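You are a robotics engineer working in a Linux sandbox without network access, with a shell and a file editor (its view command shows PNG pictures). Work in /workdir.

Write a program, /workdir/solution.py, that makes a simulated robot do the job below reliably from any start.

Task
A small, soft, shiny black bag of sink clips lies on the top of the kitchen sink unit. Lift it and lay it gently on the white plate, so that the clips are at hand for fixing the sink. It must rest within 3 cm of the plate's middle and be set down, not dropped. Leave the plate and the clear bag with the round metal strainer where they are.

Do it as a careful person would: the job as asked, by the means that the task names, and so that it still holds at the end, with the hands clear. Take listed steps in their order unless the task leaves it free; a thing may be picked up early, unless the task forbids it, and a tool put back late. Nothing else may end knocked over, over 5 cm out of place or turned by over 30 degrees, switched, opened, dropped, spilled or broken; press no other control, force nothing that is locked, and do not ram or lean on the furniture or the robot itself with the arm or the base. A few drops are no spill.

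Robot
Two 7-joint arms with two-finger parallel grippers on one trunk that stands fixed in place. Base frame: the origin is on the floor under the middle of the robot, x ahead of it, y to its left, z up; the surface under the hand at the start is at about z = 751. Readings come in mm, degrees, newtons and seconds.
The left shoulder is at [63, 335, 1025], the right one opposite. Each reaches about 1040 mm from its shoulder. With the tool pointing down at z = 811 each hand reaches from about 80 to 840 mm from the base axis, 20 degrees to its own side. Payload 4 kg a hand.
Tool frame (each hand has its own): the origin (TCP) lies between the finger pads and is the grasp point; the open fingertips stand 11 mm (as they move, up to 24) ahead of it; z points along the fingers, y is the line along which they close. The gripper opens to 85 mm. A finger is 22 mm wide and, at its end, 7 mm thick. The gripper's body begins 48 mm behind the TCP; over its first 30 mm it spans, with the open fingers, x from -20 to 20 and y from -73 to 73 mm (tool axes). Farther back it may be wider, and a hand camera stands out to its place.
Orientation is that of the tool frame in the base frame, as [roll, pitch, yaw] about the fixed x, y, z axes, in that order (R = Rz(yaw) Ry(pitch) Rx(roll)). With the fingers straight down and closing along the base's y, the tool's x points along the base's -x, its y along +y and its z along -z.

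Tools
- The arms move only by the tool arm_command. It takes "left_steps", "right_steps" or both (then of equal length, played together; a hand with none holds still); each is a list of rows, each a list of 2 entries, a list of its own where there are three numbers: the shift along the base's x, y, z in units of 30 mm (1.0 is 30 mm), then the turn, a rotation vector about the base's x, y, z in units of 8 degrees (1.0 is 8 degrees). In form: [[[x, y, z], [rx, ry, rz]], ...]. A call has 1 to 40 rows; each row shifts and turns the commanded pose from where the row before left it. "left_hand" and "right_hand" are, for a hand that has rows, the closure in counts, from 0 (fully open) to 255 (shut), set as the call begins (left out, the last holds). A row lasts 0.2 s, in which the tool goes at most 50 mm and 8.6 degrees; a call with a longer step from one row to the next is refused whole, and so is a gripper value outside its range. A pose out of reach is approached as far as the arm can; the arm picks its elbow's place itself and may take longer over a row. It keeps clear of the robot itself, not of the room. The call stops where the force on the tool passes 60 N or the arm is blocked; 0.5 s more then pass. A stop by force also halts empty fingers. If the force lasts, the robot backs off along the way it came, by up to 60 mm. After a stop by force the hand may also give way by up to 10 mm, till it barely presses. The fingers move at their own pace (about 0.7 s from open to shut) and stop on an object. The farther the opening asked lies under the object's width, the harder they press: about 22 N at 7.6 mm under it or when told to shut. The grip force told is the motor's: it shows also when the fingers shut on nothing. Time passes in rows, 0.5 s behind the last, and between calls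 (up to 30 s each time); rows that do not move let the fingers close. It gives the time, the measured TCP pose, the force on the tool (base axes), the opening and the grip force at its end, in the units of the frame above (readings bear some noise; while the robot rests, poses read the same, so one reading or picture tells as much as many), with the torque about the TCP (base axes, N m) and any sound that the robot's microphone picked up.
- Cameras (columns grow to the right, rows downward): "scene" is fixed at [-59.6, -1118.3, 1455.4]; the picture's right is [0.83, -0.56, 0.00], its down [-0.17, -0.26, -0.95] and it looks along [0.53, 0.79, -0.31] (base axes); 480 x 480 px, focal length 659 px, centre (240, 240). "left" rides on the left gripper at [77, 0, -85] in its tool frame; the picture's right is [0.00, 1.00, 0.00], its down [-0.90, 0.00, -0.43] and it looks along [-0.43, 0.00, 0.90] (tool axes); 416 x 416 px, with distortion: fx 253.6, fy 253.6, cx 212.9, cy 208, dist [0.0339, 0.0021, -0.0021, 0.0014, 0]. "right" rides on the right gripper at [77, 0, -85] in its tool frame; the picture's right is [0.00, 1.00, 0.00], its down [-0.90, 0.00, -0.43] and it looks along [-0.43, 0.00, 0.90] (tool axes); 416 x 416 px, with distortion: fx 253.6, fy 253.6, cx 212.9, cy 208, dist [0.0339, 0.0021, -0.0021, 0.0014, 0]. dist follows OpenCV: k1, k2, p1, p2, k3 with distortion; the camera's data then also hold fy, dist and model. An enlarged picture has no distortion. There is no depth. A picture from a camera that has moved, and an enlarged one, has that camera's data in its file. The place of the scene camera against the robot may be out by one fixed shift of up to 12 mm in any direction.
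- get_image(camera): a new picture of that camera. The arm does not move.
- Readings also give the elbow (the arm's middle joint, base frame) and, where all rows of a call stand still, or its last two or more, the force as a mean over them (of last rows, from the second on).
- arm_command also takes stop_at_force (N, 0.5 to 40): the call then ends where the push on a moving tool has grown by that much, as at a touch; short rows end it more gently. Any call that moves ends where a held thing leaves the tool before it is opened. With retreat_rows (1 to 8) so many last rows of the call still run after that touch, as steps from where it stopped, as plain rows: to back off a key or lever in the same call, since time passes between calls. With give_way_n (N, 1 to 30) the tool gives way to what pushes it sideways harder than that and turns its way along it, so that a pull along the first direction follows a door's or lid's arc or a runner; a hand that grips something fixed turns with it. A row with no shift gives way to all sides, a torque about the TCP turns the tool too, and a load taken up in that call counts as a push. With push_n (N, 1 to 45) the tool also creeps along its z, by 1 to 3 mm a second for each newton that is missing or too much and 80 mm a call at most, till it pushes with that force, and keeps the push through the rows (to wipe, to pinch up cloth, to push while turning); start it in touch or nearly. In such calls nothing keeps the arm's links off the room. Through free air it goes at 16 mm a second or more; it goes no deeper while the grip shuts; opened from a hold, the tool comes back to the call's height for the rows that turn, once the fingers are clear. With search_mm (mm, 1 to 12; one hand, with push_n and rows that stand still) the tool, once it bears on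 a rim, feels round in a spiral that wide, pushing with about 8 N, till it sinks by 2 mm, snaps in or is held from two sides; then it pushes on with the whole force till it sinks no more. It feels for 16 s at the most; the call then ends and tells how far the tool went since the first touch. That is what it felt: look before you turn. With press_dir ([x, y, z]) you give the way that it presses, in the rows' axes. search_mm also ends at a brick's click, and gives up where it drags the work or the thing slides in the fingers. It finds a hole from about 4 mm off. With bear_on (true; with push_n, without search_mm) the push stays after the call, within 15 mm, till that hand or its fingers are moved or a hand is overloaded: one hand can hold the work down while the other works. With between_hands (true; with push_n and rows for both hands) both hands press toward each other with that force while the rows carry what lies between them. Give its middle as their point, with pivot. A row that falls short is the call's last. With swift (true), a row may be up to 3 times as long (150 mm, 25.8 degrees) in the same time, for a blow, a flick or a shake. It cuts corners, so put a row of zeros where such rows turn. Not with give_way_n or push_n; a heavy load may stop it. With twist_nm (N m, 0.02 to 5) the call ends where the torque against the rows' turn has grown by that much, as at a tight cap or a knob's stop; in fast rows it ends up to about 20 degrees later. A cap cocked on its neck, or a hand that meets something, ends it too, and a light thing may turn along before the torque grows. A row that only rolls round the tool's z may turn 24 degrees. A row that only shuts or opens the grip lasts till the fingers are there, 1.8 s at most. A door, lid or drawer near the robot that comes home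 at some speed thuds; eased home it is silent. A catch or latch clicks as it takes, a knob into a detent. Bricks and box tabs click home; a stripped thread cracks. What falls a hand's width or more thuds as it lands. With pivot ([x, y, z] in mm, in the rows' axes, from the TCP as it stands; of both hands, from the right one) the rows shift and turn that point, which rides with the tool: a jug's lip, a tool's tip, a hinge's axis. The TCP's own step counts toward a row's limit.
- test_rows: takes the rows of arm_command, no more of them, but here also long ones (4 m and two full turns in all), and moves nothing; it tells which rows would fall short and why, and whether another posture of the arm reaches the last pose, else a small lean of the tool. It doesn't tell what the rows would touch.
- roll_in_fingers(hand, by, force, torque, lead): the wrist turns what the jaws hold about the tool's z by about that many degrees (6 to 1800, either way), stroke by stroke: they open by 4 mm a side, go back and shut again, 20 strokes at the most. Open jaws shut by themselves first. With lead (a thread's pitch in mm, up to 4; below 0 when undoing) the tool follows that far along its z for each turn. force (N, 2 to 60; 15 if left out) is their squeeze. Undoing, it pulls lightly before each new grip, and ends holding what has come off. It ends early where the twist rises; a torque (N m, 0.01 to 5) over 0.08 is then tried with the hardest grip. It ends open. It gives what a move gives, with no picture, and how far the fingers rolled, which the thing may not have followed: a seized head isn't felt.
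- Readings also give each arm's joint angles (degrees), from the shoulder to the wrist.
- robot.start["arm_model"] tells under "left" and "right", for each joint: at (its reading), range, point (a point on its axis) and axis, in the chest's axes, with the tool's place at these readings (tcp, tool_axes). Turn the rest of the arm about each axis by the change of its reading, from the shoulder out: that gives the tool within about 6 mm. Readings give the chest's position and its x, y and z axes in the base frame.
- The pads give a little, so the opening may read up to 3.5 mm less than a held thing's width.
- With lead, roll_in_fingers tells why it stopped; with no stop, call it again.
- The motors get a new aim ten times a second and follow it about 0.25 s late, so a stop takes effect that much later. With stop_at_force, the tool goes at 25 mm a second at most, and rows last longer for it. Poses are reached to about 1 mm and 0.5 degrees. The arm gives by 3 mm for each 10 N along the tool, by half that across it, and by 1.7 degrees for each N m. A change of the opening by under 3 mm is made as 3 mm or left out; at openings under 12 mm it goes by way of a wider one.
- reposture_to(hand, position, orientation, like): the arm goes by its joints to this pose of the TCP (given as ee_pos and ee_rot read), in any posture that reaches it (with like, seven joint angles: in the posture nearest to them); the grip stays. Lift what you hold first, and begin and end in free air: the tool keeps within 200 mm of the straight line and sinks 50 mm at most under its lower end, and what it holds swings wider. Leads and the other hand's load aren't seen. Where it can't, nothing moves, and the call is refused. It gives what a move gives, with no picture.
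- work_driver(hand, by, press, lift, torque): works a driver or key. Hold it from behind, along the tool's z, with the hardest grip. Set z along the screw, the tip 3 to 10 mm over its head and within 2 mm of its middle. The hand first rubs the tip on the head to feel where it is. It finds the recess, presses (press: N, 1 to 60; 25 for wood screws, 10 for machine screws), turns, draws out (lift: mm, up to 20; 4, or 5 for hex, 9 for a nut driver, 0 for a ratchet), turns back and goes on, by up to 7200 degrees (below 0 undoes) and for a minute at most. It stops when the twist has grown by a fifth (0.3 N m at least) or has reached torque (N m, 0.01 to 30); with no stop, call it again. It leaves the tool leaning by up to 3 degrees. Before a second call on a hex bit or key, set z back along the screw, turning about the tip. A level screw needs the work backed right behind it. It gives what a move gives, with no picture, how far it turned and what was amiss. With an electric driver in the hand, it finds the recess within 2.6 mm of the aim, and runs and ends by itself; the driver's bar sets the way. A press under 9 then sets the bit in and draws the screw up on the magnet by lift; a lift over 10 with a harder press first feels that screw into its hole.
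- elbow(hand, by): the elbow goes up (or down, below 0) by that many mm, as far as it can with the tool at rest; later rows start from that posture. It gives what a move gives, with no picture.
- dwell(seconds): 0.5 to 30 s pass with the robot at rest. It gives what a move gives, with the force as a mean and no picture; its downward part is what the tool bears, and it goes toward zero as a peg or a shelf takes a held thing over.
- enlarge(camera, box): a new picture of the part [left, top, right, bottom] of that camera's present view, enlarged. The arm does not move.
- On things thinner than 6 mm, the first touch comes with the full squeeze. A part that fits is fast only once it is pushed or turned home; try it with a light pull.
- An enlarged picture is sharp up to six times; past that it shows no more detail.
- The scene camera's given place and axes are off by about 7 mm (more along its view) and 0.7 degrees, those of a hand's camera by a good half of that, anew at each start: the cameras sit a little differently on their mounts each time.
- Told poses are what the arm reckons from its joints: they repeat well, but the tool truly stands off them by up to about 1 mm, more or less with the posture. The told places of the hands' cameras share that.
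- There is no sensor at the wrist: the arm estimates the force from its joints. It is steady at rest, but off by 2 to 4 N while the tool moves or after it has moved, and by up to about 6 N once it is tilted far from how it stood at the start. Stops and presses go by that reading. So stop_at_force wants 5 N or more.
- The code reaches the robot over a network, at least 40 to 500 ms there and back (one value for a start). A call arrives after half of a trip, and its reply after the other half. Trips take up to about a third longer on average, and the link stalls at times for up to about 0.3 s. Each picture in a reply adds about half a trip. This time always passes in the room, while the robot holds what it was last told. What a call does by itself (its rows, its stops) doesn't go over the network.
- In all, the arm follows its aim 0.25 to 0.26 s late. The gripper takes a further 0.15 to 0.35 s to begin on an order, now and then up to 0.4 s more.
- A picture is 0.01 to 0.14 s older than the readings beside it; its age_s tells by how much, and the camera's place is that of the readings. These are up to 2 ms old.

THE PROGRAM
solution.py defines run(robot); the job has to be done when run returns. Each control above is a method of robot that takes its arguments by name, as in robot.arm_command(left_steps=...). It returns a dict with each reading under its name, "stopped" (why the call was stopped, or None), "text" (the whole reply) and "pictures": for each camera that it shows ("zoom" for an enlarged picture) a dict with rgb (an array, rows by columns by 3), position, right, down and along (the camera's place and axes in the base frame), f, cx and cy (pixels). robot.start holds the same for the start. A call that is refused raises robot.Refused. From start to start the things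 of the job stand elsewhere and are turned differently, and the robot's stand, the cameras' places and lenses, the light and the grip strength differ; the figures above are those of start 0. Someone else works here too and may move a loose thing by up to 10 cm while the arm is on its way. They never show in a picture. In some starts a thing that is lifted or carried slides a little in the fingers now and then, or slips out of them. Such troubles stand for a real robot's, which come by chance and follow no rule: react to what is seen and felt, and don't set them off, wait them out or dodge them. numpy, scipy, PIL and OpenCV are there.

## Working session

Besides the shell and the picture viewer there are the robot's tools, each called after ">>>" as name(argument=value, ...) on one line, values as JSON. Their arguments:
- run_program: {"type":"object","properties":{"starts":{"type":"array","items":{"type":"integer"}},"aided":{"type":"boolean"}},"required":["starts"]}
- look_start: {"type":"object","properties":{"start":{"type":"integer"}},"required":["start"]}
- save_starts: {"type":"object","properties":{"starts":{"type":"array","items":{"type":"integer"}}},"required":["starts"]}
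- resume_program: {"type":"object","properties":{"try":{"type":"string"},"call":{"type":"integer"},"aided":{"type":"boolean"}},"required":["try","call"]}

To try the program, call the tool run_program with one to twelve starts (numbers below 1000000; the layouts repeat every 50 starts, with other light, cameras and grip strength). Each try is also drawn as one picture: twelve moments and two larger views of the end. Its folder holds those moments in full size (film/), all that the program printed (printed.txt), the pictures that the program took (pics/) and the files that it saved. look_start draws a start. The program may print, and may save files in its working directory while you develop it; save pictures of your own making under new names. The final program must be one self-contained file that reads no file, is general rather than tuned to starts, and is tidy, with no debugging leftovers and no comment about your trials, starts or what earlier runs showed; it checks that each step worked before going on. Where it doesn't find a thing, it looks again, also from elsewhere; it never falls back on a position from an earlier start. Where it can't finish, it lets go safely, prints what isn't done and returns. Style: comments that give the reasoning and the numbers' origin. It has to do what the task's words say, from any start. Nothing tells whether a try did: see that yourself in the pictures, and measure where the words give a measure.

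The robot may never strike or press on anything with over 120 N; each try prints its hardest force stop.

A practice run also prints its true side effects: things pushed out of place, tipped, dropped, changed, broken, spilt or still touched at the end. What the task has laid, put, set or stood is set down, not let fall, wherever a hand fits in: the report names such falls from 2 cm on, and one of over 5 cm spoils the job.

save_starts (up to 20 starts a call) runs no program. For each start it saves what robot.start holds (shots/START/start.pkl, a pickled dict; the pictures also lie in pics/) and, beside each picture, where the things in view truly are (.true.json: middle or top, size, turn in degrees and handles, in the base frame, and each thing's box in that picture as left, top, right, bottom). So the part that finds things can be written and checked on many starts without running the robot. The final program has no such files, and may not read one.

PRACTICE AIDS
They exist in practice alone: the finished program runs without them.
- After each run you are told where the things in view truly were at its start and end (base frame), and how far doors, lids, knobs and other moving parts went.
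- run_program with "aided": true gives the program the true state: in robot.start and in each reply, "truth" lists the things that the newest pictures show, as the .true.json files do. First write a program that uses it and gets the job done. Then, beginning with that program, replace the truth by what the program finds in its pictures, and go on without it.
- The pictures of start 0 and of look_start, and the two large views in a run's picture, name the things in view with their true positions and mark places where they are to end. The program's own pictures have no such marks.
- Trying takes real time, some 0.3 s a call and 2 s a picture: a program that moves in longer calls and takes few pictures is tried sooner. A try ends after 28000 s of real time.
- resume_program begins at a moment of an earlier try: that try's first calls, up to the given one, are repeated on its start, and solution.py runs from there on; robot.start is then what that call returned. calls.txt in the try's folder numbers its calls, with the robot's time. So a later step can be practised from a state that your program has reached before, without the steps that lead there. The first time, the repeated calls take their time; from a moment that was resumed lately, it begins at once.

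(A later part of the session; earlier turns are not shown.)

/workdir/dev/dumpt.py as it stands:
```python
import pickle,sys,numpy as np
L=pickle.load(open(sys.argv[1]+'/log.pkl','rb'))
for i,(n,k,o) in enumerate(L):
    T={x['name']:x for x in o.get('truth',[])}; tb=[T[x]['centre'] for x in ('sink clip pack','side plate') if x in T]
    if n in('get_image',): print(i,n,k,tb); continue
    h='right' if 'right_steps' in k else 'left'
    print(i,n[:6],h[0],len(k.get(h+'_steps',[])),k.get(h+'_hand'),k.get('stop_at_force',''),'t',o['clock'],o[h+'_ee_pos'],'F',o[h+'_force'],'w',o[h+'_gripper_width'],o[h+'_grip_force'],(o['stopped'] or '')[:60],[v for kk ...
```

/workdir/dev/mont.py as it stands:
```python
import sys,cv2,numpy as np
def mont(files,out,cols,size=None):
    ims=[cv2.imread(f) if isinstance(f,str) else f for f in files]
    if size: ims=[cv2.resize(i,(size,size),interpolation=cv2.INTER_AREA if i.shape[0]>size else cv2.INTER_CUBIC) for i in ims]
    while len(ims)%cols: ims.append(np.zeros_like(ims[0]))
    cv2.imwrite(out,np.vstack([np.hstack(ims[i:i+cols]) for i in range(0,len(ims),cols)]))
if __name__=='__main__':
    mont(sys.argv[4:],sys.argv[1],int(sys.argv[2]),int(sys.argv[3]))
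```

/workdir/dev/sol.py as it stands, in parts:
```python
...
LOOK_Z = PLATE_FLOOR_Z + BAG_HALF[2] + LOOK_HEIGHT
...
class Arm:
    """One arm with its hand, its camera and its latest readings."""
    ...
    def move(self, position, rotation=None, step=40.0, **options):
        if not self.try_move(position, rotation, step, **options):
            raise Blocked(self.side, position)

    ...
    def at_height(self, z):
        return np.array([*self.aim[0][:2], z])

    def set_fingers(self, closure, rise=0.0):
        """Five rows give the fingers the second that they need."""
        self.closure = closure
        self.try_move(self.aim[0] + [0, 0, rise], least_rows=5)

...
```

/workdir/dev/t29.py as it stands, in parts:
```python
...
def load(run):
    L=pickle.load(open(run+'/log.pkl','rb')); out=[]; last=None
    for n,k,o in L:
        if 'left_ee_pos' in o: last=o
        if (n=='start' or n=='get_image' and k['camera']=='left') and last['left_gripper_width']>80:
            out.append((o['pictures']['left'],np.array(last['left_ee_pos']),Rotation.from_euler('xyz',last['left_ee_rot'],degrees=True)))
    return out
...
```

```bash
cd /workdir && cat > dev/t40.py <<'EOF'
import pickle,sys,numpy as np,cv2
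sys.path.insert(0,'dev')
from ev import mont
ims=[]
for a in sys.argv[1:]:
    d,idx=a.split(':')
    L=pickle.load(open('runs/'+d+'/log.pkl','rb'))
    for i in map(int,idx.split(',')):
        n,k,o=L[i]
        for c,p in o['pictures'].items():
            if c=='left':
                im=(255*(p['rgb'][...,::-1]/255.)**0.6).astype(np.uint8).copy()
                cv2.putText(im,'%s %d'%(d,i),(5,25),0,.7,(0,255,255),2); ims.append(im)
mont(ims,'dev/m1.png',4,416)
EOF
python dev/t40.py 025_start1506:23,30,35,38,40,44,46,52; python dev/dumpt.py runs/021_start1202 | cut -c1-200 | sed -n 20,60p; python dev/dumpt.py runs/023_start1204 | cut -c1-200 | sed -n 15,60p
```

```text
19 get_image {'camera': 'left'} [[623.0, 265.0, 951.0], [464.0, -355.0, 927.0]]
20 arm_co l 9 0 15 t 35.3 [618.2, 249.3, 999.2] F [0.5, 0.6, 0.0] w 85.1 0.0   [[623.0, 265.0, 951.0], [464.0, -355.0, 927.0]]
21 arm_co l 11 0 10 t 38.0 [618.0, 250.8, 945.0] F [0.9, 0.3, 3.6] w 85.1 0.3   [[620.0, 264.0, 949.0], [464.0, -355.0, 927.0]]
22 arm_co l 5 140  t 40.1 [618.9, 250.4, 959.0] F [0.3, 1.6, 7.6] w 39.9 10.4   [[624.0, 256.0, 954.0], [464.0, -355.0, 927.0]]
23 arm_co l 6 140  t 41.8 [618.2, 249.7, 1011.5] F [-0.8, -0.2, -2.7] w 38.9 3.7   [[624.0, 253.0, 998.0], [464.0, -355.0, 927.0]]
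24 arm_co l 5 175  t 44.0 [617.8, 249.0, 1011.2] F [-1.1, 0.6, -2.4] w 29.7 14.4   [[624.0, 251.0, 997.0], [464.0, -355.0, 927.0]]
25 arm_co l 24 175  t 49.5 [438.1, -312.1, 1011.4] F [1.3, 0.0, -1.1] w 29.7 13.4   [[444.0, -315.0, 997.0], [464.0, -355.0, 927.0]]
26 get_image {'camera': 'left'} [[444.0, -315.0, 997.0], [464.0, -355.0, 927.0]]
27 arm_co l 2 175  t 50.6 [455.0, -355.0, 1011.0] F [0.9, 0.4, -1.3] w 29.7 13.7   [[461.0, -358.0, 997.0], [464.0, -355.0, 927.0]]
28 arm_co l 15 175 5 t 53.2 [454.5, -355.6, 981.8] F [0.9, -0.6, 1.3] w 29.7 14.2 stopped in row 10 (left hand): the force on the tool changed  [[460.0, -359.0, 968.0], [464.0, -355.0, 927.0]]
29 arm_co l 8 175 7 t 54.8 [454.5, -355.3, 979.0] F [-0.1, -0.1, 4.8] w 29.7 14.4 stopped in row 5 (left hand): the force on the tool changed   [[460.0, -359.0, 967.0], [464.0, -355.0, 927.0]]
30 arm_co l 7 175 9 t 56.5 [455.0, -356.1, 978.2] F [0.7, -0.2, 6.1] w 30.0 14.3 stopped in row 6 (left hand): the force on the tool changed   [[461.0, -360.0, 966.0], [464.0, -355.0, 927.0]]
31 arm_co l 5 0  t 59.2 [454.4, -355.6, 969.8] F [0.7, 0.3, 0.4] w 85.1 0.0   [[450.0, -364.0, 959.0], [464.0, -355.0, 927.0]]
32 arm_co l 8 0  t 61.3 [455.1, -354.6, 1042.2] F [1.2, 0.4, -0.2] w 85.1 0.2   [[448.0, -365.0, 958.0], [464.0, -355.0, 927.0]]
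33 get_image {'camera': 'left'} [[448.0, -365.0, 958.0], [464.0, -355.0, 927.0]]
34 get_image {'camera': 'left'} [[448.0, -365.0, 958.0], [464.0, -355.0, 927.0]]
35 arm_co l 11 0 15 t 65.0 [433.8, -364.0, 994.7] F [2.0, -0.3, 0.7] w 85.1 0.2   [[448.0, -365.0, 958.0], [464.0, -355.0, 927.0]]
36 arm_co l 11 0 10 t 67.7 [433.4, -363.9, 943.5] F [2.0, 1.4, 5.6] w 85.1 0.4   [[443.0, -368.0, 955.0], [464.0, -355.0, 927.0]]
37 arm_co l 5 140  t 69.3 [434.1, -364.0, 953.6] F [1.2, 1.1, 5.6] w 41.6 18.4   [[439.0, -376.0, 962.0], [464.0, -355.0, 927.0]]
38 arm_co l 6 140  t 71.0 [433.7, -363.7, 1006.8] F [0.9, 0.5, -2.2] w 41.6 15.7   [[438.0, -376.0, 1014.0], [464.0, -355.0, 927.0]]
39 arm_co l 2 140  t 72.1 [432.6, -317.5, 1006.7] F [0.4, -0.3, -1.5] w 41.6 15.6   [[439.0, -329.0, 1013.0], [464.0, -355.0, 927.0]]
40 get_image {'camera': 'left'} [[439.0, -329.0, 1013.0], [464.0, -355.0, 927.0]]
41 arm_co l 2 140  t 73.4 [455.9, -356.8, 1006.7] F [0.5, 0.4, -0.5] w 41.6 15.4   [[462.0, -369.0, 1013.0], [464.0, -355.0, 927.0]]
42 arm_co l 15 140 5 t 77.0 [455.5, -356.8, 958.1] F [0.4, 0.8, 1.4] w 41.2 13.7 stopped in row 15 (left hand): the force on the tool changed  [[461.0, -369.0, 965.0], [464.0, -355.0, 927.0]]
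43 arm_co l 5 0  t 79.4 [455.1, -357.2, 952.8] F [0.9, 0.7, 0.8] w 85.1 0.2   [[453.0, -382.0, 961.0], [464.0, -355.0, 927.0]]
44 arm_co l 10 0  t 82.0 [455.7, -357.4, 1045.6] F [1.1, 0.3, -1.8] w 84.8 0.1   [[447.0, -389.0, 1022.0], [464.0, -355.0, 927.0]]
45 get_image {'camera': 'left'} [[446.0, -389.0, 1021.0], [464.0, -355.0, 927.0]]
46 get_image {'camera': 'left'} [[446.0, -389.0, 1020.0], [464.0, -355.0, 927.0]]
47 arm_co l 3 0  t 84.0 [425.2, -372.8, 1040.8] F [-0.3, 0.2, -1.3] w 84.8 0.1   [[406.0, -399.0, 1016.0], [464.0, -355.0, 927.0]]
48 get_image {'camera': 'left'} [[407.0, -399.0, 1016.0], [464.0, -355.0, 927.0]]
49 arm_co l 2 0  t 85.4 [393.5, -376.4, 1040.7] F [0.6, 0.3, -0.5] w 84.8 0.0   [[366.0, -389.0, 1002.0], [464.0, -355.0, 927.0]]
50 get_image {'camera': 'left'} [[367.0, -392.0, 1002.0], [464.0, -355.0, 927.0]]
51 arm_co l 2 0  t 86.8 [359.4, -366.6, 1039.8] F [1.0, -0.4, 0.6] w 84.8 0.0   [[330.0, -377.0, 1001.0], [464.0, -355.0, 927.0]]
52 get_image {'camera': 'left'} [[330.0, -377.0, 1001.0], [464.0, -355.0, 927.0]]
53 arm_co l 1 0  t 88.0 [330.4, -351.7, 1040.2] F [1.1, -1.2, 0.1] w 84.8 0.2   [[303.0, -364.0, 1002.0], [464.0, -355.0, 927.0]]
54 get_image {'camera': 'left'} [[305.0, -364.0, 1003.0], [464.0, -355.0, 927.0]]
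55 arm_co l 11 0 15 t 91.2 [302.1, -343.1, 998.3] F [1.3, -0.7, 0.3] w 84.8 0.0   [[271.0, -352.0, 964.0], [464.0, -355.0, 927.0]]
56 arm_co l 11 0 10 t 94.7 [301.4, -343.3, 944.9] F [1.6, -0.9, 1.7] w 85.1 0.1   [[279.0, -368.0, 952.0], [464.0, -355.0, 927.0]]
57 arm_co l 5 140  t 96.9 [301.8, -343.1, 956.3] F [0.8, -0.5, 4.4] w 37.0 1.9   [[281.0, -381.0, 954.0], [464.0, -355.0, 927.0]]
58 arm_co l 5 175  t 99.7 [301.8, -343.2, 957.2] F [0.7, 1.1, 4.5] w 26.4 2.2   [[283.0, -382.0, 956.0], [464.0, -355.0, 927.0]]
59 arm_co l 5 210  t 102.2 [301.5, -343.5, 958.5] F [1.1, 1.4, 6.1] w 15.2 1.3   [[292.0, -392.0, 956.0], [464.0, -355.0, 927.0]]
14 arm_co l 26 140  t 32.0 [441.4, -262.7, 1011.9] F [-0.9, -1.8, 0.6] w 38.2 3.7   [[446.0, -267.0, 1001.0], [464.0, -300.0, 927.0]]
15 arm_co l 5 175  t 35.0 [441.5, -262.4, 1012.1] F [-1.6, -2.7, 0.4] w 28.9 16.4   [[447.0, -267.0, 1000.0], [464.0, -300.0, 927.0]]
16 get_image {'camera': 'left'} [[447.0, -267.0, 1000.0], [464.0, -300.0, 927.0]]
17 arm_co l 2 175  t 36.6 [455.2, -299.0, 1012.2] F [-1.0, -0.7, -1.5] w 28.9 16.0   [[460.0, -304.0, 1001.0], [464.0, -300.0, 927.0]]
18 arm_co l 15 175 5 t 39.4 [455.3, -299.0, 980.1] F [-1.6, -2.7, 2.4] w 28.9 16.2 stopped in row 11 (left hand): the force on the tool changed  [[461.0, -304.0, 969.0], [464.0, -300.0, 927.0]]
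19 arm_co l 8 175 7 t 41.0 [455.9, -298.5, 978.0] F [-1.9, -2.7, 4.2] w 29.2 15.9 stopped in row 5 (left hand): the force on the tool changed   [[461.0, -303.0, 968.0], [464.0, -300.0, 927.0]]
20 arm_co l 5 0  t 44.3 [455.7, -298.1, 970.5] F [-1.2, -1.8, 2.5] w 85.0 0.2   [[448.0, -308.0, 957.0], [464.0, -300.0, 927.0]]
21 arm_co l 8 0  t 46.5 [455.7, -297.8, 1043.7] F [-0.7, -1.9, 2.5] w 85.0 0.1   [[445.0, -310.0, 955.0], [464.0, -300.0, 927.0]]
22 get_image {'camera': 'left'} [[445.0, -310.0, 955.0], [464.0, -300.0, 927.0]]
23 get_image {'camera': 'left'} [[445.0, -310.0, 955.0], [464.0, -300.0, 927.0]]
24 arm_co l 11 0 15 t 50.4 [433.2, -313.7, 996.4] F [-1.6, -1.9, 2.3] w 85.0 0.0   [[445.0, -310.0, 955.0], [464.0, -300.0, 927.0]]
25 arm_co l 11 0 10 t 53.2 [435.5, -312.6, 945.9] F [-0.5, -1.2, 8.1] w 85.0 0.2   [[447.0, -307.0, 954.0], [464.0, -300.0, 927.0]]
26 arm_co l 5 140  t 55.5 [435.2, -313.4, 958.6] F [0.0, -1.5, 9.5] w 41.0 16.6   [[439.0, -316.0, 960.0], [464.0, -300.0, 927.0]]
27 arm_co l 6 140  t 57.9 [433.3, -313.9, 1008.7] F [-0.4, -3.0, 0.9] w 38.2 0.4   [[437.0, -322.0, 964.0], [464.0, -300.0, 927.0]]
28 arm_co l 5 175  t 58.5 [433.3, -313.9, 1008.8] F [-0.3, -3.2, 0.9] w 27.3 0.2 stopped in row 1 (left hand): the held thing left the tool;   [[433.0, -322.0, 963.0], [464.0, -300.0, 927.0]]
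29 arm_co l 5 210  t 60.3 [433.2, -313.9, 1009.0] F [-0.4, -3.2, 1.3] w 12.9 2.8   [[434.0, -321.0, 965.0], [464.0, -300.0, 927.0]]
30 arm_co l 5 0  t 62.9 [433.2, -313.8, 1009.0] F [-0.2, -3.1, 0.8] w 85.0 0.1   [[425.0, -324.0, 960.0], [464.0, -300.0, 927.0]]
31 arm_co l 3 0  t 64.2 [433.3, -313.1, 1042.6] F [-1.0, -1.9, 0.0] w 85.0 0.0   [[425.0, -324.0, 960.0], [464.0, -300.0, 927.0]]
32 get_image {'camera': 'left'} [[425.0, -324.0, 960.0], [464.0, -300.0, 927.0]]
33 arm_co l 10 0 15 t 67.4 [415.2, -321.0, 1000.2] F [-0.1, -0.8, 1.4] w 85.0 0.0   [[425.0, -324.0, 960.0], [464.0, -300.0, 927.0]]
34 arm_co l 11 0 10 t 70.2 [414.5, -321.5, 949.5] F [-2.4, -1.8, 6.4] w 85.4 1.2   [[423.0, -325.0, 958.0], [464.0, -300.0, 928.0]]
35 arm_co l 5 140  t 72.0 [416.3, -319.9, 959.4] F [1.6, -1.1, 6.2] w 40.6 16.1   [[419.0, -330.0, 963.0], [464.0, -298.0, 927.0]]
36 arm_co l 6 140  t 73.9 [414.4, -320.8, 1012.6] F [-0.1, -2.9, -1.0] w 39.8 8.9   [[417.0, -331.0, 1013.0], [464.0, -298.0, 927.0]]
37 arm_co l 3 140  t 75.8 [429.5, -263.9, 1010.9] F [-0.1, -0.8, 0.2] w 39.8 8.9   [[435.0, -272.0, 1012.0], [464.0, -298.0, 927.0]]
38 get_image {'camera': 'left'} [[435.0, -272.0, 1012.0], [464.0, -298.0, 927.0]]
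39 arm_co l 2 140  t 77.9 [454.5, -298.4, 1012.7] F [1.1, -0.3, -1.6] w 39.8 8.4   [[460.0, -306.0, 1013.0], [464.0, -298.0, 927.0]]
40 arm_co l 15 140 5 t 81.3 [454.3, -298.2, 965.5] F [-0.1, -1.8, 1.8] w 40.2 9.5 stopped in row 14 (left hand): the force on the tool changed  [[460.0, -306.0, 967.0], [464.0, -298.0, 927.0]]
41 arm_co l 5 0  t 83.7 [453.8, -298.8, 961.3] F [-1.9, -1.5, 2.9] w 85.0 0.2   [[445.0, -313.0, 963.0], [464.0, -298.0, 927.0]]
42 arm_co l 9 0  t 86.9 [454.7, -298.6, 1046.3] F [-0.5, -0.7, 1.9] w 85.0 0.1   [[435.0, -318.0, 959.0], [464.0, -298.0, 927.0]]
43 get_image {'camera': 'left'} [[435.0, -318.0, 959.0], [464.0, -298.0, 927.0]]
44 get_image {'camera': 'left'} [[435.0, -318.0, 959.0], [464.0, -298.0, 927.0]]
45 arm_co l 2 0  t 89.0 [427.4, -322.3, 1041.3] F [-0.5, 0.2, 2.5] w 85.0 0.1   [[435.0, -318.0, 959.0], [464.0, -298.0, 927.0]]
46 get_image {'camera': 'left'} [[435.0, -318.0, 959.0], [464.0, -298.0, 927.0]]
47 arm_co l 9 0 15 t 92.8 [420.1, -318.4, 999.9] F [-1.6, -2.6, 2.0] w 85.0 0.1   [[435.0, -318.0, 960.0], [464.0, -298.0, 927.0]]
48 arm_co l 11 0 10 t 95.6 [420.4, -318.0, 950.1] F [-1.0, 0.3, 10.3] w 85.4 0.4   [[435.0, -319.0, 958.0], [464.0, -298.0, 927.0]]
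49 arm_co l 5 140  t 97.6 [420.4, -318.1, 958.5] F [0.1, 0.6, 7.0] w 38.6 11.1   [[427.0, -327.0, 963.0], [464.0, -298.0, 927.0]]
50 arm_co l 6 140  t 99.4 [420.0, -317.7, 1011.4] F [0.3, -2.6, 0.3] w 39.4 3.3   [[432.0, -321.0, 1014.0], [464.0, -298.0, 927.0]]
51 arm_co l 5 175  t 102.3 [420.1, -318.3, 1011.0] F [1.2, -2.3, -0.5] w 29.2 10.4   [[435.0, -320.0, 1015.0], [464.0, -298.0, 927.0]]
52 arm_co l 3 175  t 104.3 [432.1, -259.9, 1010.7] F [-1.0, -0.9, 0.2] w 28.9 9.5   [[447.0, -259.0, 1015.0], [464.0, -298.0, 927.0]]
53 get_image {'camera': 'left'} [[447.0, -259.0, 1014.0], [464.0, -298.0, 927.0]]
54 arm_co l 2 175  t 106.3 [454.5, -295.7, 1012.5] F [-0.4, -1.2, -2.6] w 28.9 8.8   [[469.0, -295.0, 1016.0], [464.0, -298.0, 927.0]]
55 arm_co l 15 175 5 t 109.9 [454.2, -296.3, 962.6] F [-1.1, -1.1, 1.6] w 28.9 9.5 stopped in row 15 (left hand): the force on the tool changed  [[469.0, -296.0, 967.0], [464.0, -298.0, 927.0]]
56 arm_co l 5 0  t 112.3 [453.8, -296.6, 958.2] F [-1.1, -1.4, 2.1] w 81.5 0.2   [[476.0, -285.0, 968.0], [464.0, -298.0, 927.0]]
57 arm_co l 9 0  t 114.8 [453.7, -296.5, 1046.4] F [-0.3, -1.2, -0.7] w 82.3 0.0   [[475.0, -285.0, 1057.0], [464.0, -298.0, 927.0]]
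58 get_image {'camera': 'left'} [[475.0, -285.0, 1057.0], [464.0, -298.0, 927.0]]
59 get_image {'camera': 'left'} [[475.0, -285.0, 1056.0], [464.0, -298.0, 927.0]]
```

View /workdir/dev/m1.png

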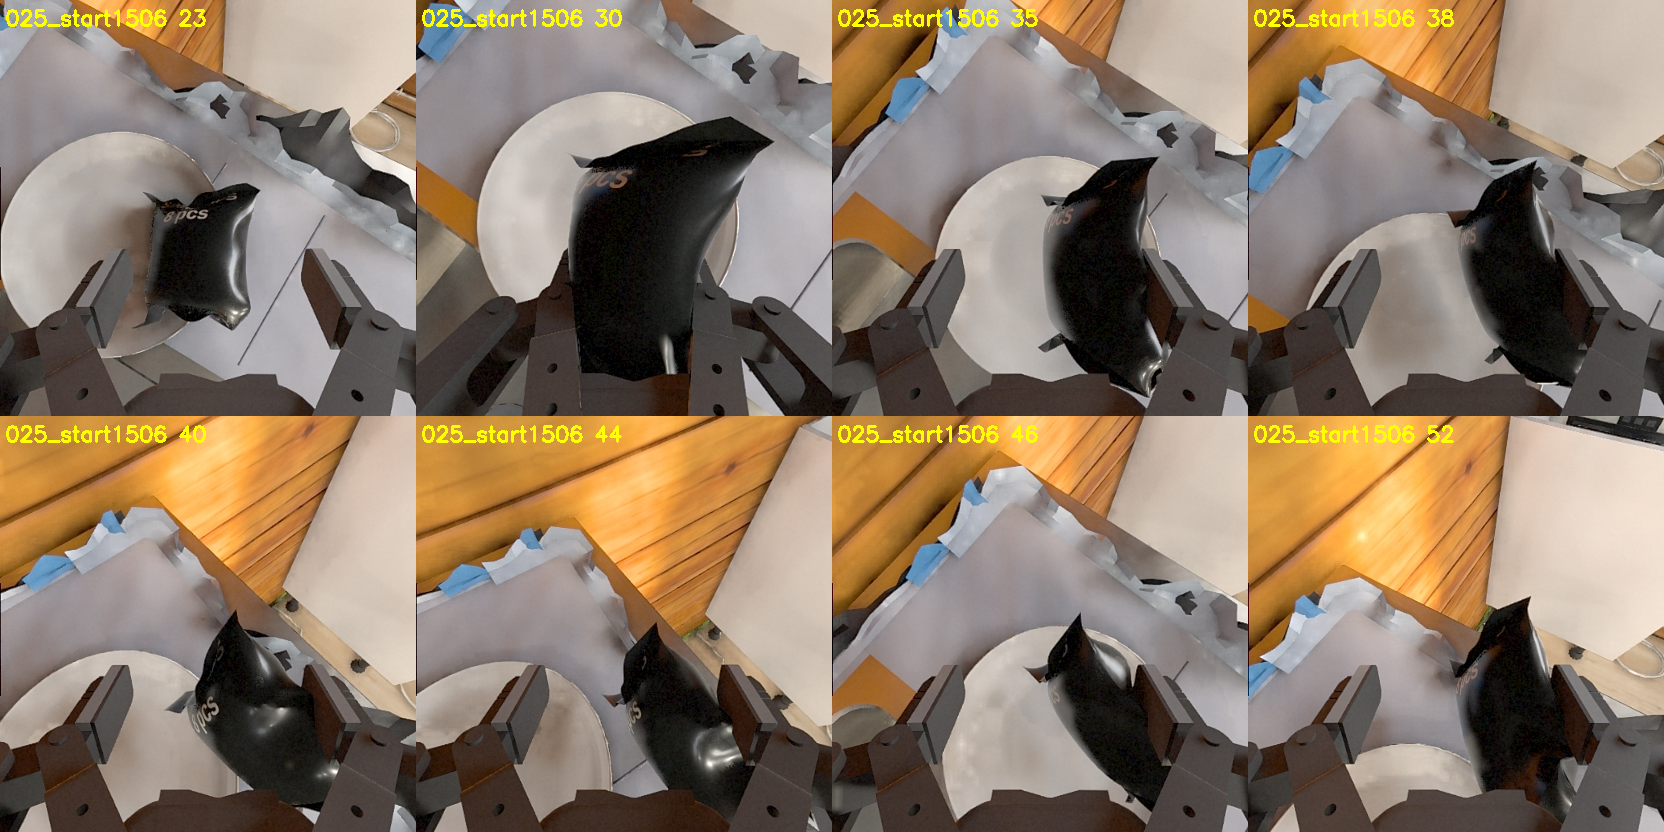

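```bash
cd /workdir && sed -n 28,38p runs/025_start1506/calls.txt | cut -c1-160; sed -n 40,46p runs/021_start1202/calls.txt | cut -c1-160; sed -n 53,59p runs/023_start1204/calls.txt | cut -c1-160
cat > dev/x1.py <<'EOF'


# ---- development: release experiments
def run(robot):
    left = Arm(robot, 'left')
    def tell(tag):
        o = robot.get_image(camera='left')
        T = {x['name']: x for x in o.get('truth', [])}
        print(tag, left.position, left.opening, left.grip_force, [T[x]['centre'] for x in ('sink clip pack', 'side plate') if x in T])
    left.closure = 140
    tell('start')
    EXPERIMENT(left, tell)
EOF
(cat dev/sol.py dev/x1.py; cat <<'EOF'
def EXPERIMENT(left, tell):
    left.set_fingers(0, rise=-4); tell('open')
    left.move(left.at_height(LOOK_Z), step=10); tell('up')
EOF
) > solution.py
```

```text
28 56.9 s arm_command
29 58.2 s arm_command
30 58.3 s get_image
31 59.6 s arm_command
32 63.1 s arm_command
33 65.3 s arm_command
34 67.8 s arm_command
35 68.0 s get_image
36 68.7 s get_image
37 70.2 s arm_command
38 70.4 s get_image
40 72.2 s get_image
41 73.4 s arm_command
42 77.0 s arm_command
43 79.4 s arm_command
44 82.0 s arm_command
45 82.0 s get_image
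46 82.5 s get_image
53 104.4 s get_image
54 106.3 s arm_command
55 109.9 s arm_command
56 112.3 s arm_command
57 114.8 s arm_command
58 114.9 s get_image
59 115.5 s get_image
```

>>> resume_program(try="025_start1506", call=32, aided=true)

```text
start 1506: the program crashed; ended at 63 s after 0 calls; force stops 0; side effects: clip pack is still touched; picture: runs/026_start1506/film.png
truly, at the start (base frame, mm): sink clip pack middle [624.0, 297.0, 947.0]; side plate middle [542.0, -335.0, 927.0], turned -58.0 degrees; strainer kit bag middle [370.0, 320.0, 935.0]; bagged sink strainer middle [370.0, 320.0, 928.0], turned -90.0 degrees
truly, at the end (base frame, mm): sink clip pack middle [554.0, -333.0, 966.0]; side plate middle [546.0, -326.0, 927.0], turned -54.0 degrees
Traceback (most recent call last):
  File "solution.py", line 650, in run
    left = Arm(robot, 'left')
  File "solution.py", line 383, in __init__
    self.camera_error = camera_error(robot.start["pictures"][side], self.position, self.rotation)
                                     ~~~~~~~~~~~~~~~~~~~~~~~^^^^^^
KeyError: 'left'
```

>>> resume_program(try="021_start1202", call=42, aided=true)

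```text
start 1202: the program crashed; ended at 77 s after 0 calls; force stops 0; side effects: clip pack is still touched; picture: runs/027_start1202/film.png
truly, at the start (base frame, mm): sink clip pack middle [624.0, 297.0, 947.0]; side plate middle [464.0, -355.0, 927.0], turned 165.0 degrees; strainer kit bag middle [370.0, 320.0, 935.0]; bagged sink strainer middle [370.0, 320.0, 928.0], turned -90.0 degrees
truly, at the end (base frame, mm): sink clip pack middle [461.0, -369.0, 965.0]; side plate middle [464.0, -355.0, 927.0], turned 165.0 degrees
Traceback (most recent call last):
  File "solution.py", line 650, in run
    left = Arm(robot, 'left')
  File "solution.py", line 383, in __init__
    self.camera_error = camera_error(robot.start["pictures"][side], self.position, self.rotation)
                                     ~~~~~~~~~~~~~~~~~~~~~~~^^^^^^
KeyError: 'left'
```

>>> resume_program(try="023_start1204", call=55, aided=true)

```text
start 1204: the program crashed; ended at 110 s after 0 calls; force stops 0; side effects: clip pack is still touched; picture: runs/028_start1204/film.png
truly, at the start (base frame, mm): sink clip pack middle [674.0, 347.0, 947.0]; side plate middle [464.0, -300.0, 927.0], turned -176.0 degrees; strainer kit bag middle [420.0, 370.0, 935.0]; bagged sink strainer middle [420.0, 370.0, 928.0], turned -90.0 degrees
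truly, at the end (base frame, mm): sink clip pack middle [469.0, -295.0, 968.0]; side plate middle [464.0, -298.0, 927.0], turned -173.0 degrees
Traceback (most recent call last):
  File "solution.py", line 650, in run
    left = Arm(robot, 'left')
  File "solution.py", line 383, in __init__
    self.camera_error = camera_error(robot.start["pictures"][side], self.position, self.rotation)
                                     ~~~~~~~~~~~~~~~~~~~~~~~^^^^^^
KeyError: 'left'
```

```bash
cd /workdir && cat >> dev/x1.py <<'EOF'
def camera_error(*a): return 0.0
EOF
(cat dev/sol.py dev/x1.py; cat <<'EOF'
def EXPERIMENT(left, tell):
    left.set_fingers(0, rise=-4); tell('open')
    left.move(left.at_height(LOOK_Z), step=10); tell('up')
EOF
) > solution.py
```

```text
(no output)
```

>>> resume_program(try="025_start1506", call=32, aided=true)

```text
start 1506: the program crashed; ended at 63 s after 0 calls; force stops 0; side effects: clip pack is still touched; picture: runs/029_start1506/film.png
truly, at the start (base frame, mm): sink clip pack middle [624.0, 297.0, 947.0]; side plate middle [542.0, -335.0, 927.0], turned -58.0 degrees; strainer kit bag middle [370.0, 320.0, 935.0]; bagged sink strainer middle [370.0, 320.0, 928.0], turned -90.0 degrees
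truly, at the end (base frame, mm): sink clip pack middle [554.0, -333.0, 966.0]; side plate middle [546.0, -326.0, 927.0], turned -54.0 degrees
Traceback (most recent call last):
  File "solution.py", line 650, in run
    left = Arm(robot, 'left')
  File "solution.py", line 383, in __init__
    self.camera_error = camera_error(robot.start["pictures"][side], self.position, self.rotation)
                                     ~~~~~~~~~~~~~~~~~~~~~~~^^^^^^
KeyError: 'left'
```

>>> resume_program(try="021_start1202", call=42, aided=true)

```text
start 1202: the program crashed; ended at 77 s after 0 calls; force stops 0; side effects: clip pack is still touched; picture: runs/030_start1202/film.png
truly, at the start (base frame, mm): sink clip pack middle [624.0, 297.0, 947.0]; side plate middle [464.0, -355.0, 927.0], turned 165.0 degrees; strainer kit bag middle [370.0, 320.0, 935.0]; bagged sink strainer middle [370.0, 320.0, 928.0], turned -90.0 degrees
truly, at the end (base frame, mm): sink clip pack middle [461.0, -369.0, 965.0]; side plate middle [464.0, -355.0, 927.0], turned 165.0 degrees
Traceback (most recent call last):
  File "solution.py", line 650, in run
    left = Arm(robot, 'left')
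  File "solution.py", line 383, in __init__
    self.camera_error = camera_error(robot.start["pictures"][side], self.position, self.rotation)
                                     ~~~~~~~~~~~~~~~~~~~~~~~^^^^^^
KeyError: 'left'
```

>>> resume_program(try="023_start1204", call=55, aided=true)

```text
start 1204: the program crashed; ended at 110 s after 0 calls; force stops 0; side effects: clip pack is still touched; picture: runs/031_start1204/film.png
truly, at the start (base frame, mm): sink clip pack middle [674.0, 347.0, 947.0]; side plate middle [464.0, -300.0, 927.0], turned -176.0 degrees; strainer kit bag middle [420.0, 370.0, 935.0]; bagged sink strainer middle [420.0, 370.0, 928.0], turned -90.0 degrees
truly, at the end (base frame, mm): sink clip pack middle [469.0, -295.0, 968.0]; side plate middle [464.0, -298.0, 927.0], turned -173.0 degrees
Traceback (most recent call last):
  File "solution.py", line 650, in run
    left = Arm(robot, 'left')
  File "solution.py", line 383, in __init__
    self.camera_error = camera_error(robot.start["pictures"][side], self.position, self.rotation)
                                     ~~~~~~~~~~~~~~~~~~~~~~~^^^^^^
KeyError: 'left'
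```

```bash
cd /workdir && sed -i "s/    left = Arm(robot, 'left')/    robot.start['pictures'].setdefault('left', None)\n    left = Arm(robot, 'left')/" dev/x1.py
(cat dev/sol.py dev/x1.py; cat <<'EOF'
def EXPERIMENT(left, tell):
    left.set_fingers(0, rise=-4); tell('open')
    left.move(left.at_height(LOOK_Z), step=10); tell('up')
EOF
) > solution.py; tail -22 solution.py
```

```text
        job.let_go()
        print(f"Not done: the bag is not laid on the plate, because {trouble}.")
    else:
        job.draw_back()
        print(f"Done: the bag lies {offset:.0f} mm from the plate's middle.")


# ---- development: release experiments
def run(robot):
    robot.start['pictures'].setdefault('left', None)
    left = Arm(robot, 'left')
    def tell(tag):
        o = robot.get_image(camera='left')
        T = {x['name']: x for x in o.get('truth', [])}
        print(tag, left.position, left.opening, left.grip_force, [T[x]['centre'] for x in ('sink clip pack', 'side plate') if x in T])
    left.closure = 140
    tell('start')
    EXPERIMENT(left, tell)
def camera_error(*a): return 0.0
def EXPERIMENT(left, tell):
    left.set_fingers(0, rise=-4); tell('open')
    left.move(left.at_height(LOOK_Z), step=10); tell('up')
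```

>>> resume_program(try="025_start1506", call=32, aided=true)

```text
start 1506: the program ran to its end; ended at 69 s after 5 calls; force stops 0; side effects: none; picture: runs/032_start1506/film.png
truly, at the start (base frame, mm): sink clip pack middle [624.0, 297.0, 947.0]; side plate middle [542.0, -335.0, 927.0], turned -58.0 degrees; strainer kit bag middle [370.0, 320.0, 935.0]; bagged sink strainer middle [370.0, 320.0, 928.0], turned -90.0 degrees
truly, at the end (base frame, mm): sink clip pack middle [538.0, -344.0, 955.0]; side plate middle [546.0, -326.0, 927.0], turned -54.0 degrees
start [ 545.2 -328.4  965.2] 40.4 7.3 [[554.0, -333.0, 966.0], [546.0, -326.0, 927.0]]
open [ 544.6 -328.6  960.9] 85.2 0.1 [[543.0, -341.0, 956.0], [546.0, -326.0, 927.0]]
up [ 544.9 -328.2 1047. ] 85.2 0.1 [[538.0, -344.0, 955.0], [546.0, -326.0, 927.0]]
```

>>> resume_program(try="021_start1202", call=42, aided=true)

```text
start 1202: the program ran to its end; ended at 82 s after 5 calls; force stops 0; side effects: clip pack is still touched; picture: runs/033_start1202/film.png
truly, at the start (base frame, mm): sink clip pack middle [624.0, 297.0, 947.0]; side plate middle [464.0, -355.0, 927.0], turned 165.0 degrees; strainer kit bag middle [370.0, 320.0, 935.0]; bagged sink strainer middle [370.0, 320.0, 928.0], turned -90.0 degrees
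truly, at the end (base frame, mm): sink clip pack middle [446.0, -388.0, 1020.0]; side plate middle [464.0, -355.0, 927.0], turned 165.0 degrees
start [ 455.4 -356.9  958.1] 41.2 13.5 [[461.0, -369.0, 965.0], [464.0, -355.0, 927.0]]
open [ 454.5 -357.3  952.2] 85.1 0.1 [[453.0, -382.0, 961.0], [464.0, -355.0, 927.0]]
up [ 455.7 -357.3 1045.2] 84.8 0.0 [[447.0, -388.0, 1021.0], [464.0, -355.0, 927.0]]
```

>>> resume_program(try="023_start1204", call=55, aided=true)

```text
start 1204: the program ran to its end; ended at 115 s after 5 calls; force stops 0; side effects: clip pack is still touched; picture: runs/034_start1204/film.png
truly, at the start (base frame, mm): sink clip pack middle [674.0, 347.0, 947.0]; side plate middle [464.0, -300.0, 927.0], turned -176.0 degrees; strainer kit bag middle [420.0, 370.0, 935.0]; bagged sink strainer middle [420.0, 370.0, 928.0], turned -90.0 degrees
truly, at the end (base frame, mm): sink clip pack middle [475.0, -284.0, 1057.0]; side plate middle [464.0, -298.0, 927.0], turned -173.0 degrees
start [ 453.9 -296.5  962.6] 28.9 9.8 [[469.0, -296.0, 968.0], [464.0, -298.0, 927.0]]
open [ 453.9 -296.7  958.2] 81.9 0.0 [[476.0, -285.0, 969.0], [464.0, -298.0, 927.0]]
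up [ 453.6 -296.3 1046.3] 82.3 0.0 [[475.0, -284.0, 1057.0], [464.0, -298.0, 927.0]]
```

```bash
cd /workdir && (cat dev/sol.py dev/x1.py; cat <<'EOF'
def EXPERIMENT(left, tell):
    left.set_fingers(45, rise=-4); tell('part')
    left.move(left.at_height(left.position[2]+40), step=10); tell('up40')
    left.closure = 0
    left.move(left.at_height(LOOK_Z), step=10); tell('up')
EOF
) > solution.py
```

```text
(no output)
```

>>> resume_program(try="021_start1202", call=42, aided=true)

```text
start 1202: the program ran to its end; ended at 83 s after 7 calls; force stops 0; side effects: clip pack is still touched; picture: runs/035_start1202/film.png
truly, at the start (base frame, mm): sink clip pack middle [624.0, 297.0, 947.0]; side plate middle [464.0, -355.0, 927.0], turned 165.0 degrees; strainer kit bag middle [370.0, 320.0, 935.0]; bagged sink strainer middle [370.0, 320.0, 928.0], turned -90.0 degrees
truly, at the end (base frame, mm): sink clip pack middle [446.0, -390.0, 1021.0]; side plate middle [464.0, -355.0, 927.0], turned 165.0 degrees
start [ 455.4 -356.9  958.1] 41.2 13.5 [[461.0, -369.0, 965.0], [464.0, -355.0, 927.0]]
part [ 454.6 -357.5  952.8] 70.3 0.0 [[461.0, -376.0, 959.0], [464.0, -355.0, 927.0]]
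up40 [ 455.1 -357.1  991.5] 70.0 0.1 [[457.0, -388.0, 970.0], [464.0, -355.0, 927.0]]
up [ 455.4 -357.5 1045.4] 84.8 0.3 [[447.0, -390.0, 1021.0], [464.0, -355.0, 927.0]]
```

>>> resume_program(try="023_start1204", call=55, aided=true)

```text
start 1204: the program ran to its end; ended at 116 s after 7 calls; force stops 0; side effects: clip pack is still touched; picture: runs/036_start1204/film.png
truly, at the start (base frame, mm): sink clip pack middle [674.0, 347.0, 947.0]; side plate middle [464.0, -300.0, 927.0], turned -176.0 degrees; strainer kit bag middle [420.0, 370.0, 935.0]; bagged sink strainer middle [420.0, 370.0, 928.0], turned -90.0 degrees
truly, at the end (base frame, mm): sink clip pack middle [475.0, -284.0, 1055.0]; side plate middle [464.0, -298.0, 927.0], turned -173.0 degrees
start [ 453.9 -296.5  962.6] 28.9 9.8 [[469.0, -296.0, 968.0], [464.0, -298.0, 927.0]]
part [ 454.2 -296.3  958.3] 67.9 0.0 [[477.0, -288.0, 966.0], [464.0, -298.0, 927.0]]
up40 [ 454.  -296.3  997.8] 67.9 0.0 [[474.0, -288.0, 1004.0], [464.0, -298.0, 927.0]]
up [ 453.8 -296.6 1046.1] 81.5 0.1 [[475.0, -284.0, 1056.0], [464.0, -298.0, 927.0]]
```

>>> resume_program(try="025_start1506", call=32, aided=true)

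```text
start 1506: the program ran to its end; ended at 70 s after 7 calls; force stops 0; side effects: none; picture: runs/037_start1506/film.png
truly, at the start (base frame, mm): sink clip pack middle [624.0, 297.0, 947.0]; side plate middle [542.0, -335.0, 927.0], turned -58.0 degrees; strainer kit bag middle [370.0, 320.0, 935.0]; bagged sink strainer middle [370.0, 320.0, 928.0], turned -90.0 degrees
truly, at the end (base frame, mm): sink clip pack middle [544.0, -340.0, 955.0]; side plate middle [546.0, -326.0, 927.0], turned -54.0 degrees
start [ 545.2 -328.4  965.2] 40.4 7.3 [[554.0, -333.0, 966.0], [546.0, -326.0, 927.0]]
part [ 544.8 -328.6  960.7] 70.4 0.0 [[549.0, -338.0, 958.0], [546.0, -326.0, 927.0]]
up40 [ 545.9 -326.9 1000.5] 70.4 0.1 [[544.0, -340.0, 955.0], [546.0, -326.0, 927.0]]
up [ 545.1 -327.7 1046.7] 85.2 0.1 [[544.0, -340.0, 955.0], [546.0, -326.0, 927.0]]
```

```bash
cd /workdir && ls runs/035_start1202/pics runs/036_start1204/pics; cat > dev/t41.py <<'EOF'
import sys,glob,numpy as np,cv2
sys.path.insert(0,'dev')
from ev import mont
ims=[]
for d in sys.argv[2:]:
    for f in sorted(glob.glob('runs/'+d+'/pics/*left.png'))[-int(sys.argv[1]):]:
        im=(255*(cv2.imread(f)/255.)**0.5).astype(np.uint8)
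        cv2.putText(im,'%s %s'%(d,f.split('/')[-1][:3]),(5,25),0,.7,(0,255,255),2); ims.append(im)
mont(ims,'dev/m1.png',4,416)
EOF
python dev/t41.py 4 035_start1202 036_start1204
```

```text
runs/035_start1202/pics:
057_left.json
057_left.png
060_left.json
060_left.png
062_left.json
062_left.png
064_left.json
064_left.png

runs/036_start1204/pics:
075_left.json
075_left.png
078_left.json
078_left.png
080_left.json
080_left.png
082_left.json
082_left.png
```

View /workdir/dev/m1.png

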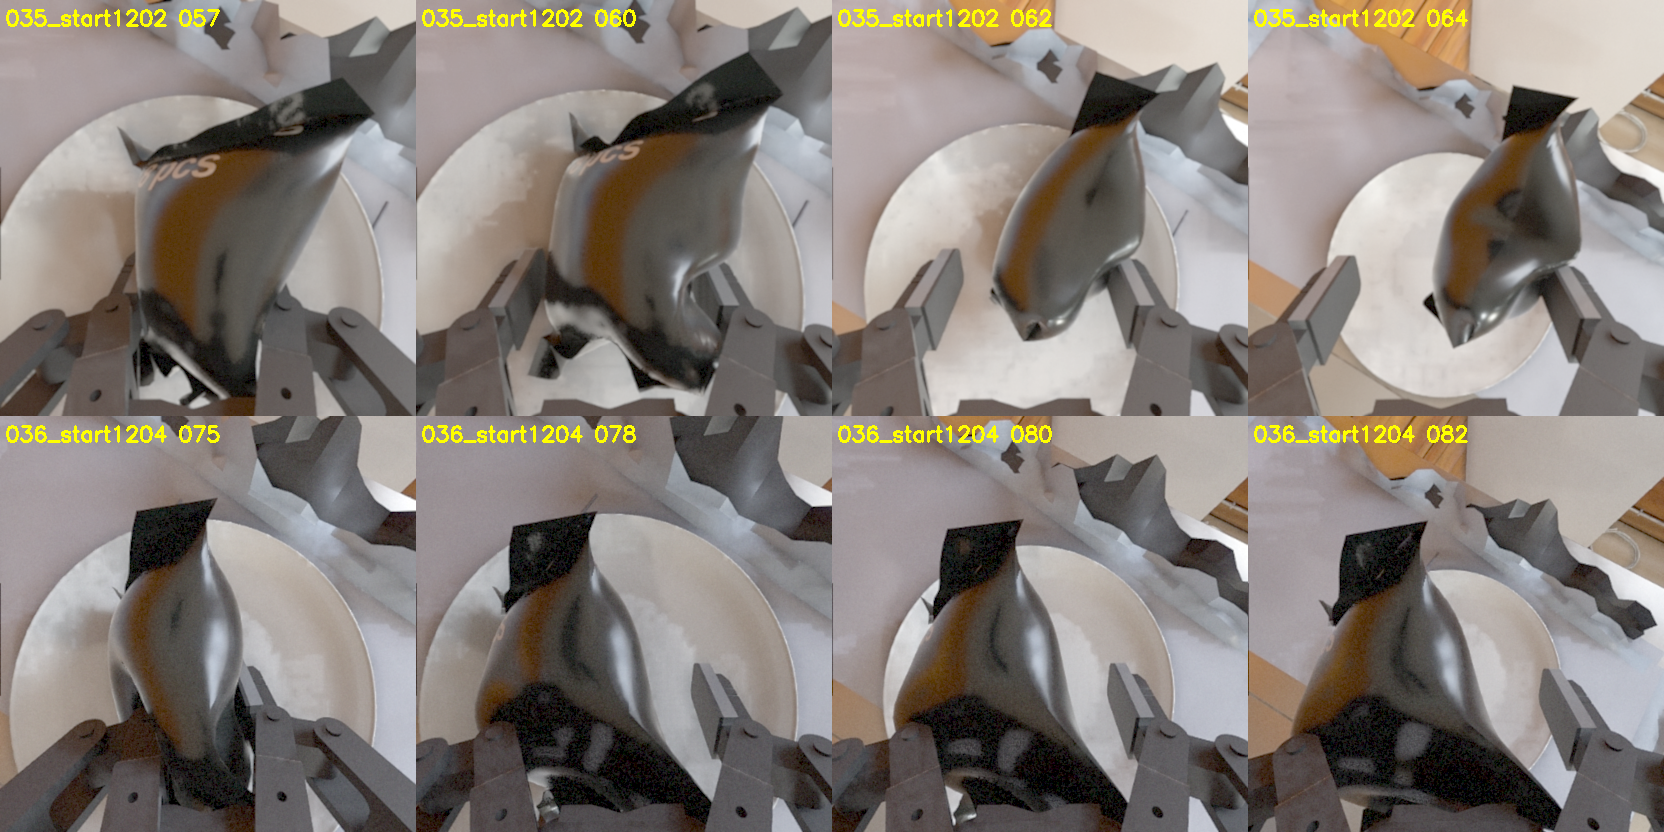

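```bash
cd /workdir && (cat dev/sol.py dev/x1.py; cat <<'EOF'
def EXPERIMENT(left, tell):
    left.set_fingers(0, rise=-4); tell('open')
    left.move(left.aim[0] - left.rotation.apply([0,0,40]), step=10); tell('back40')
    left.move(left.aim[0] - left.rotation.apply([0,0,40]), step=10); tell('back80')
    left.move(left.at_height(LOOK_Z), step=10); tell('up')
EOF
) > solution.py
```

```text
(no output)
```

>>> resume_program(try="021_start1202", call=42, aided=true)

```text
start 1202: the program ran to its end; ended at 84 s after 9 calls; force stops 0; side effects: clip pack is still touched; picture: runs/038_start1202/film.png
truly, at the start (base frame, mm): sink clip pack middle [624.0, 297.0, 947.0]; side plate middle [464.0, -355.0, 927.0], turned 165.0 degrees; strainer kit bag middle [370.0, 320.0, 935.0]; bagged sink strainer middle [370.0, 320.0, 928.0], turned -90.0 degrees
truly, at the end (base frame, mm): sink clip pack middle [422.0, -347.0, 1015.0]; side plate middle [464.0, -355.0, 927.0], turned 165.0 degrees
start [ 455.4 -356.9  958.1] 41.2 13.5 [[461.0, -369.0, 965.0], [464.0, -355.0, 927.0]]
open [ 454.5 -357.3  952.2] 85.1 0.1 [[453.0, -382.0, 961.0], [464.0, -355.0, 927.0]]
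back40 [ 443.8 -337.7  985.7] 84.8 0.1 [[439.0, -371.0, 971.0], [464.0, -355.0, 927.0]]
back80 [ 433.1 -317.3 1018.4] 84.8 0.3 [[424.0, -348.0, 994.0], [464.0, -355.0, 927.0]]
up [ 433.1 -317.7 1045.2] 84.8 0.0 [[422.0, -347.0, 1015.0], [464.0, -355.0, 927.0]]
```

>>> resume_program(try="023_start1204", call=55, aided=true)

```text
start 1204: the program ran to its end; ended at 118 s after 9 calls; force stops 0; side effects: clip pack is still touched; picture: runs/039_start1204/film.png
truly, at the start (base frame, mm): sink clip pack middle [674.0, 347.0, 947.0]; side plate middle [464.0, -300.0, 927.0], turned -176.0 degrees; strainer kit bag middle [420.0, 370.0, 935.0]; bagged sink strainer middle [420.0, 370.0, 928.0], turned -90.0 degrees
truly, at the end (base frame, mm): sink clip pack middle [452.0, -245.0, 1057.0]; side plate middle [464.0, -298.0, 927.0], turned -173.0 degrees
start [ 453.9 -296.5  962.6] 28.9 9.8 [[469.0, -296.0, 968.0], [464.0, -298.0, 927.0]]
open [ 453.9 -296.7  958.2] 81.9 0.0 [[476.0, -285.0, 969.0], [464.0, -298.0, 927.0]]
back40 [ 441.7 -277.   991.2] 81.9 0.0 [[464.0, -265.0, 1002.0], [464.0, -298.0, 927.0]]
back80 [ 430.  -257.3 1023.3] 81.9 0.0 [[452.0, -245.0, 1034.0], [464.0, -298.0, 927.0]]
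up [ 430.6 -256.8 1046.7] 81.9 0.1 [[453.0, -245.0, 1057.0], [464.0, -298.0, 927.0]]
```

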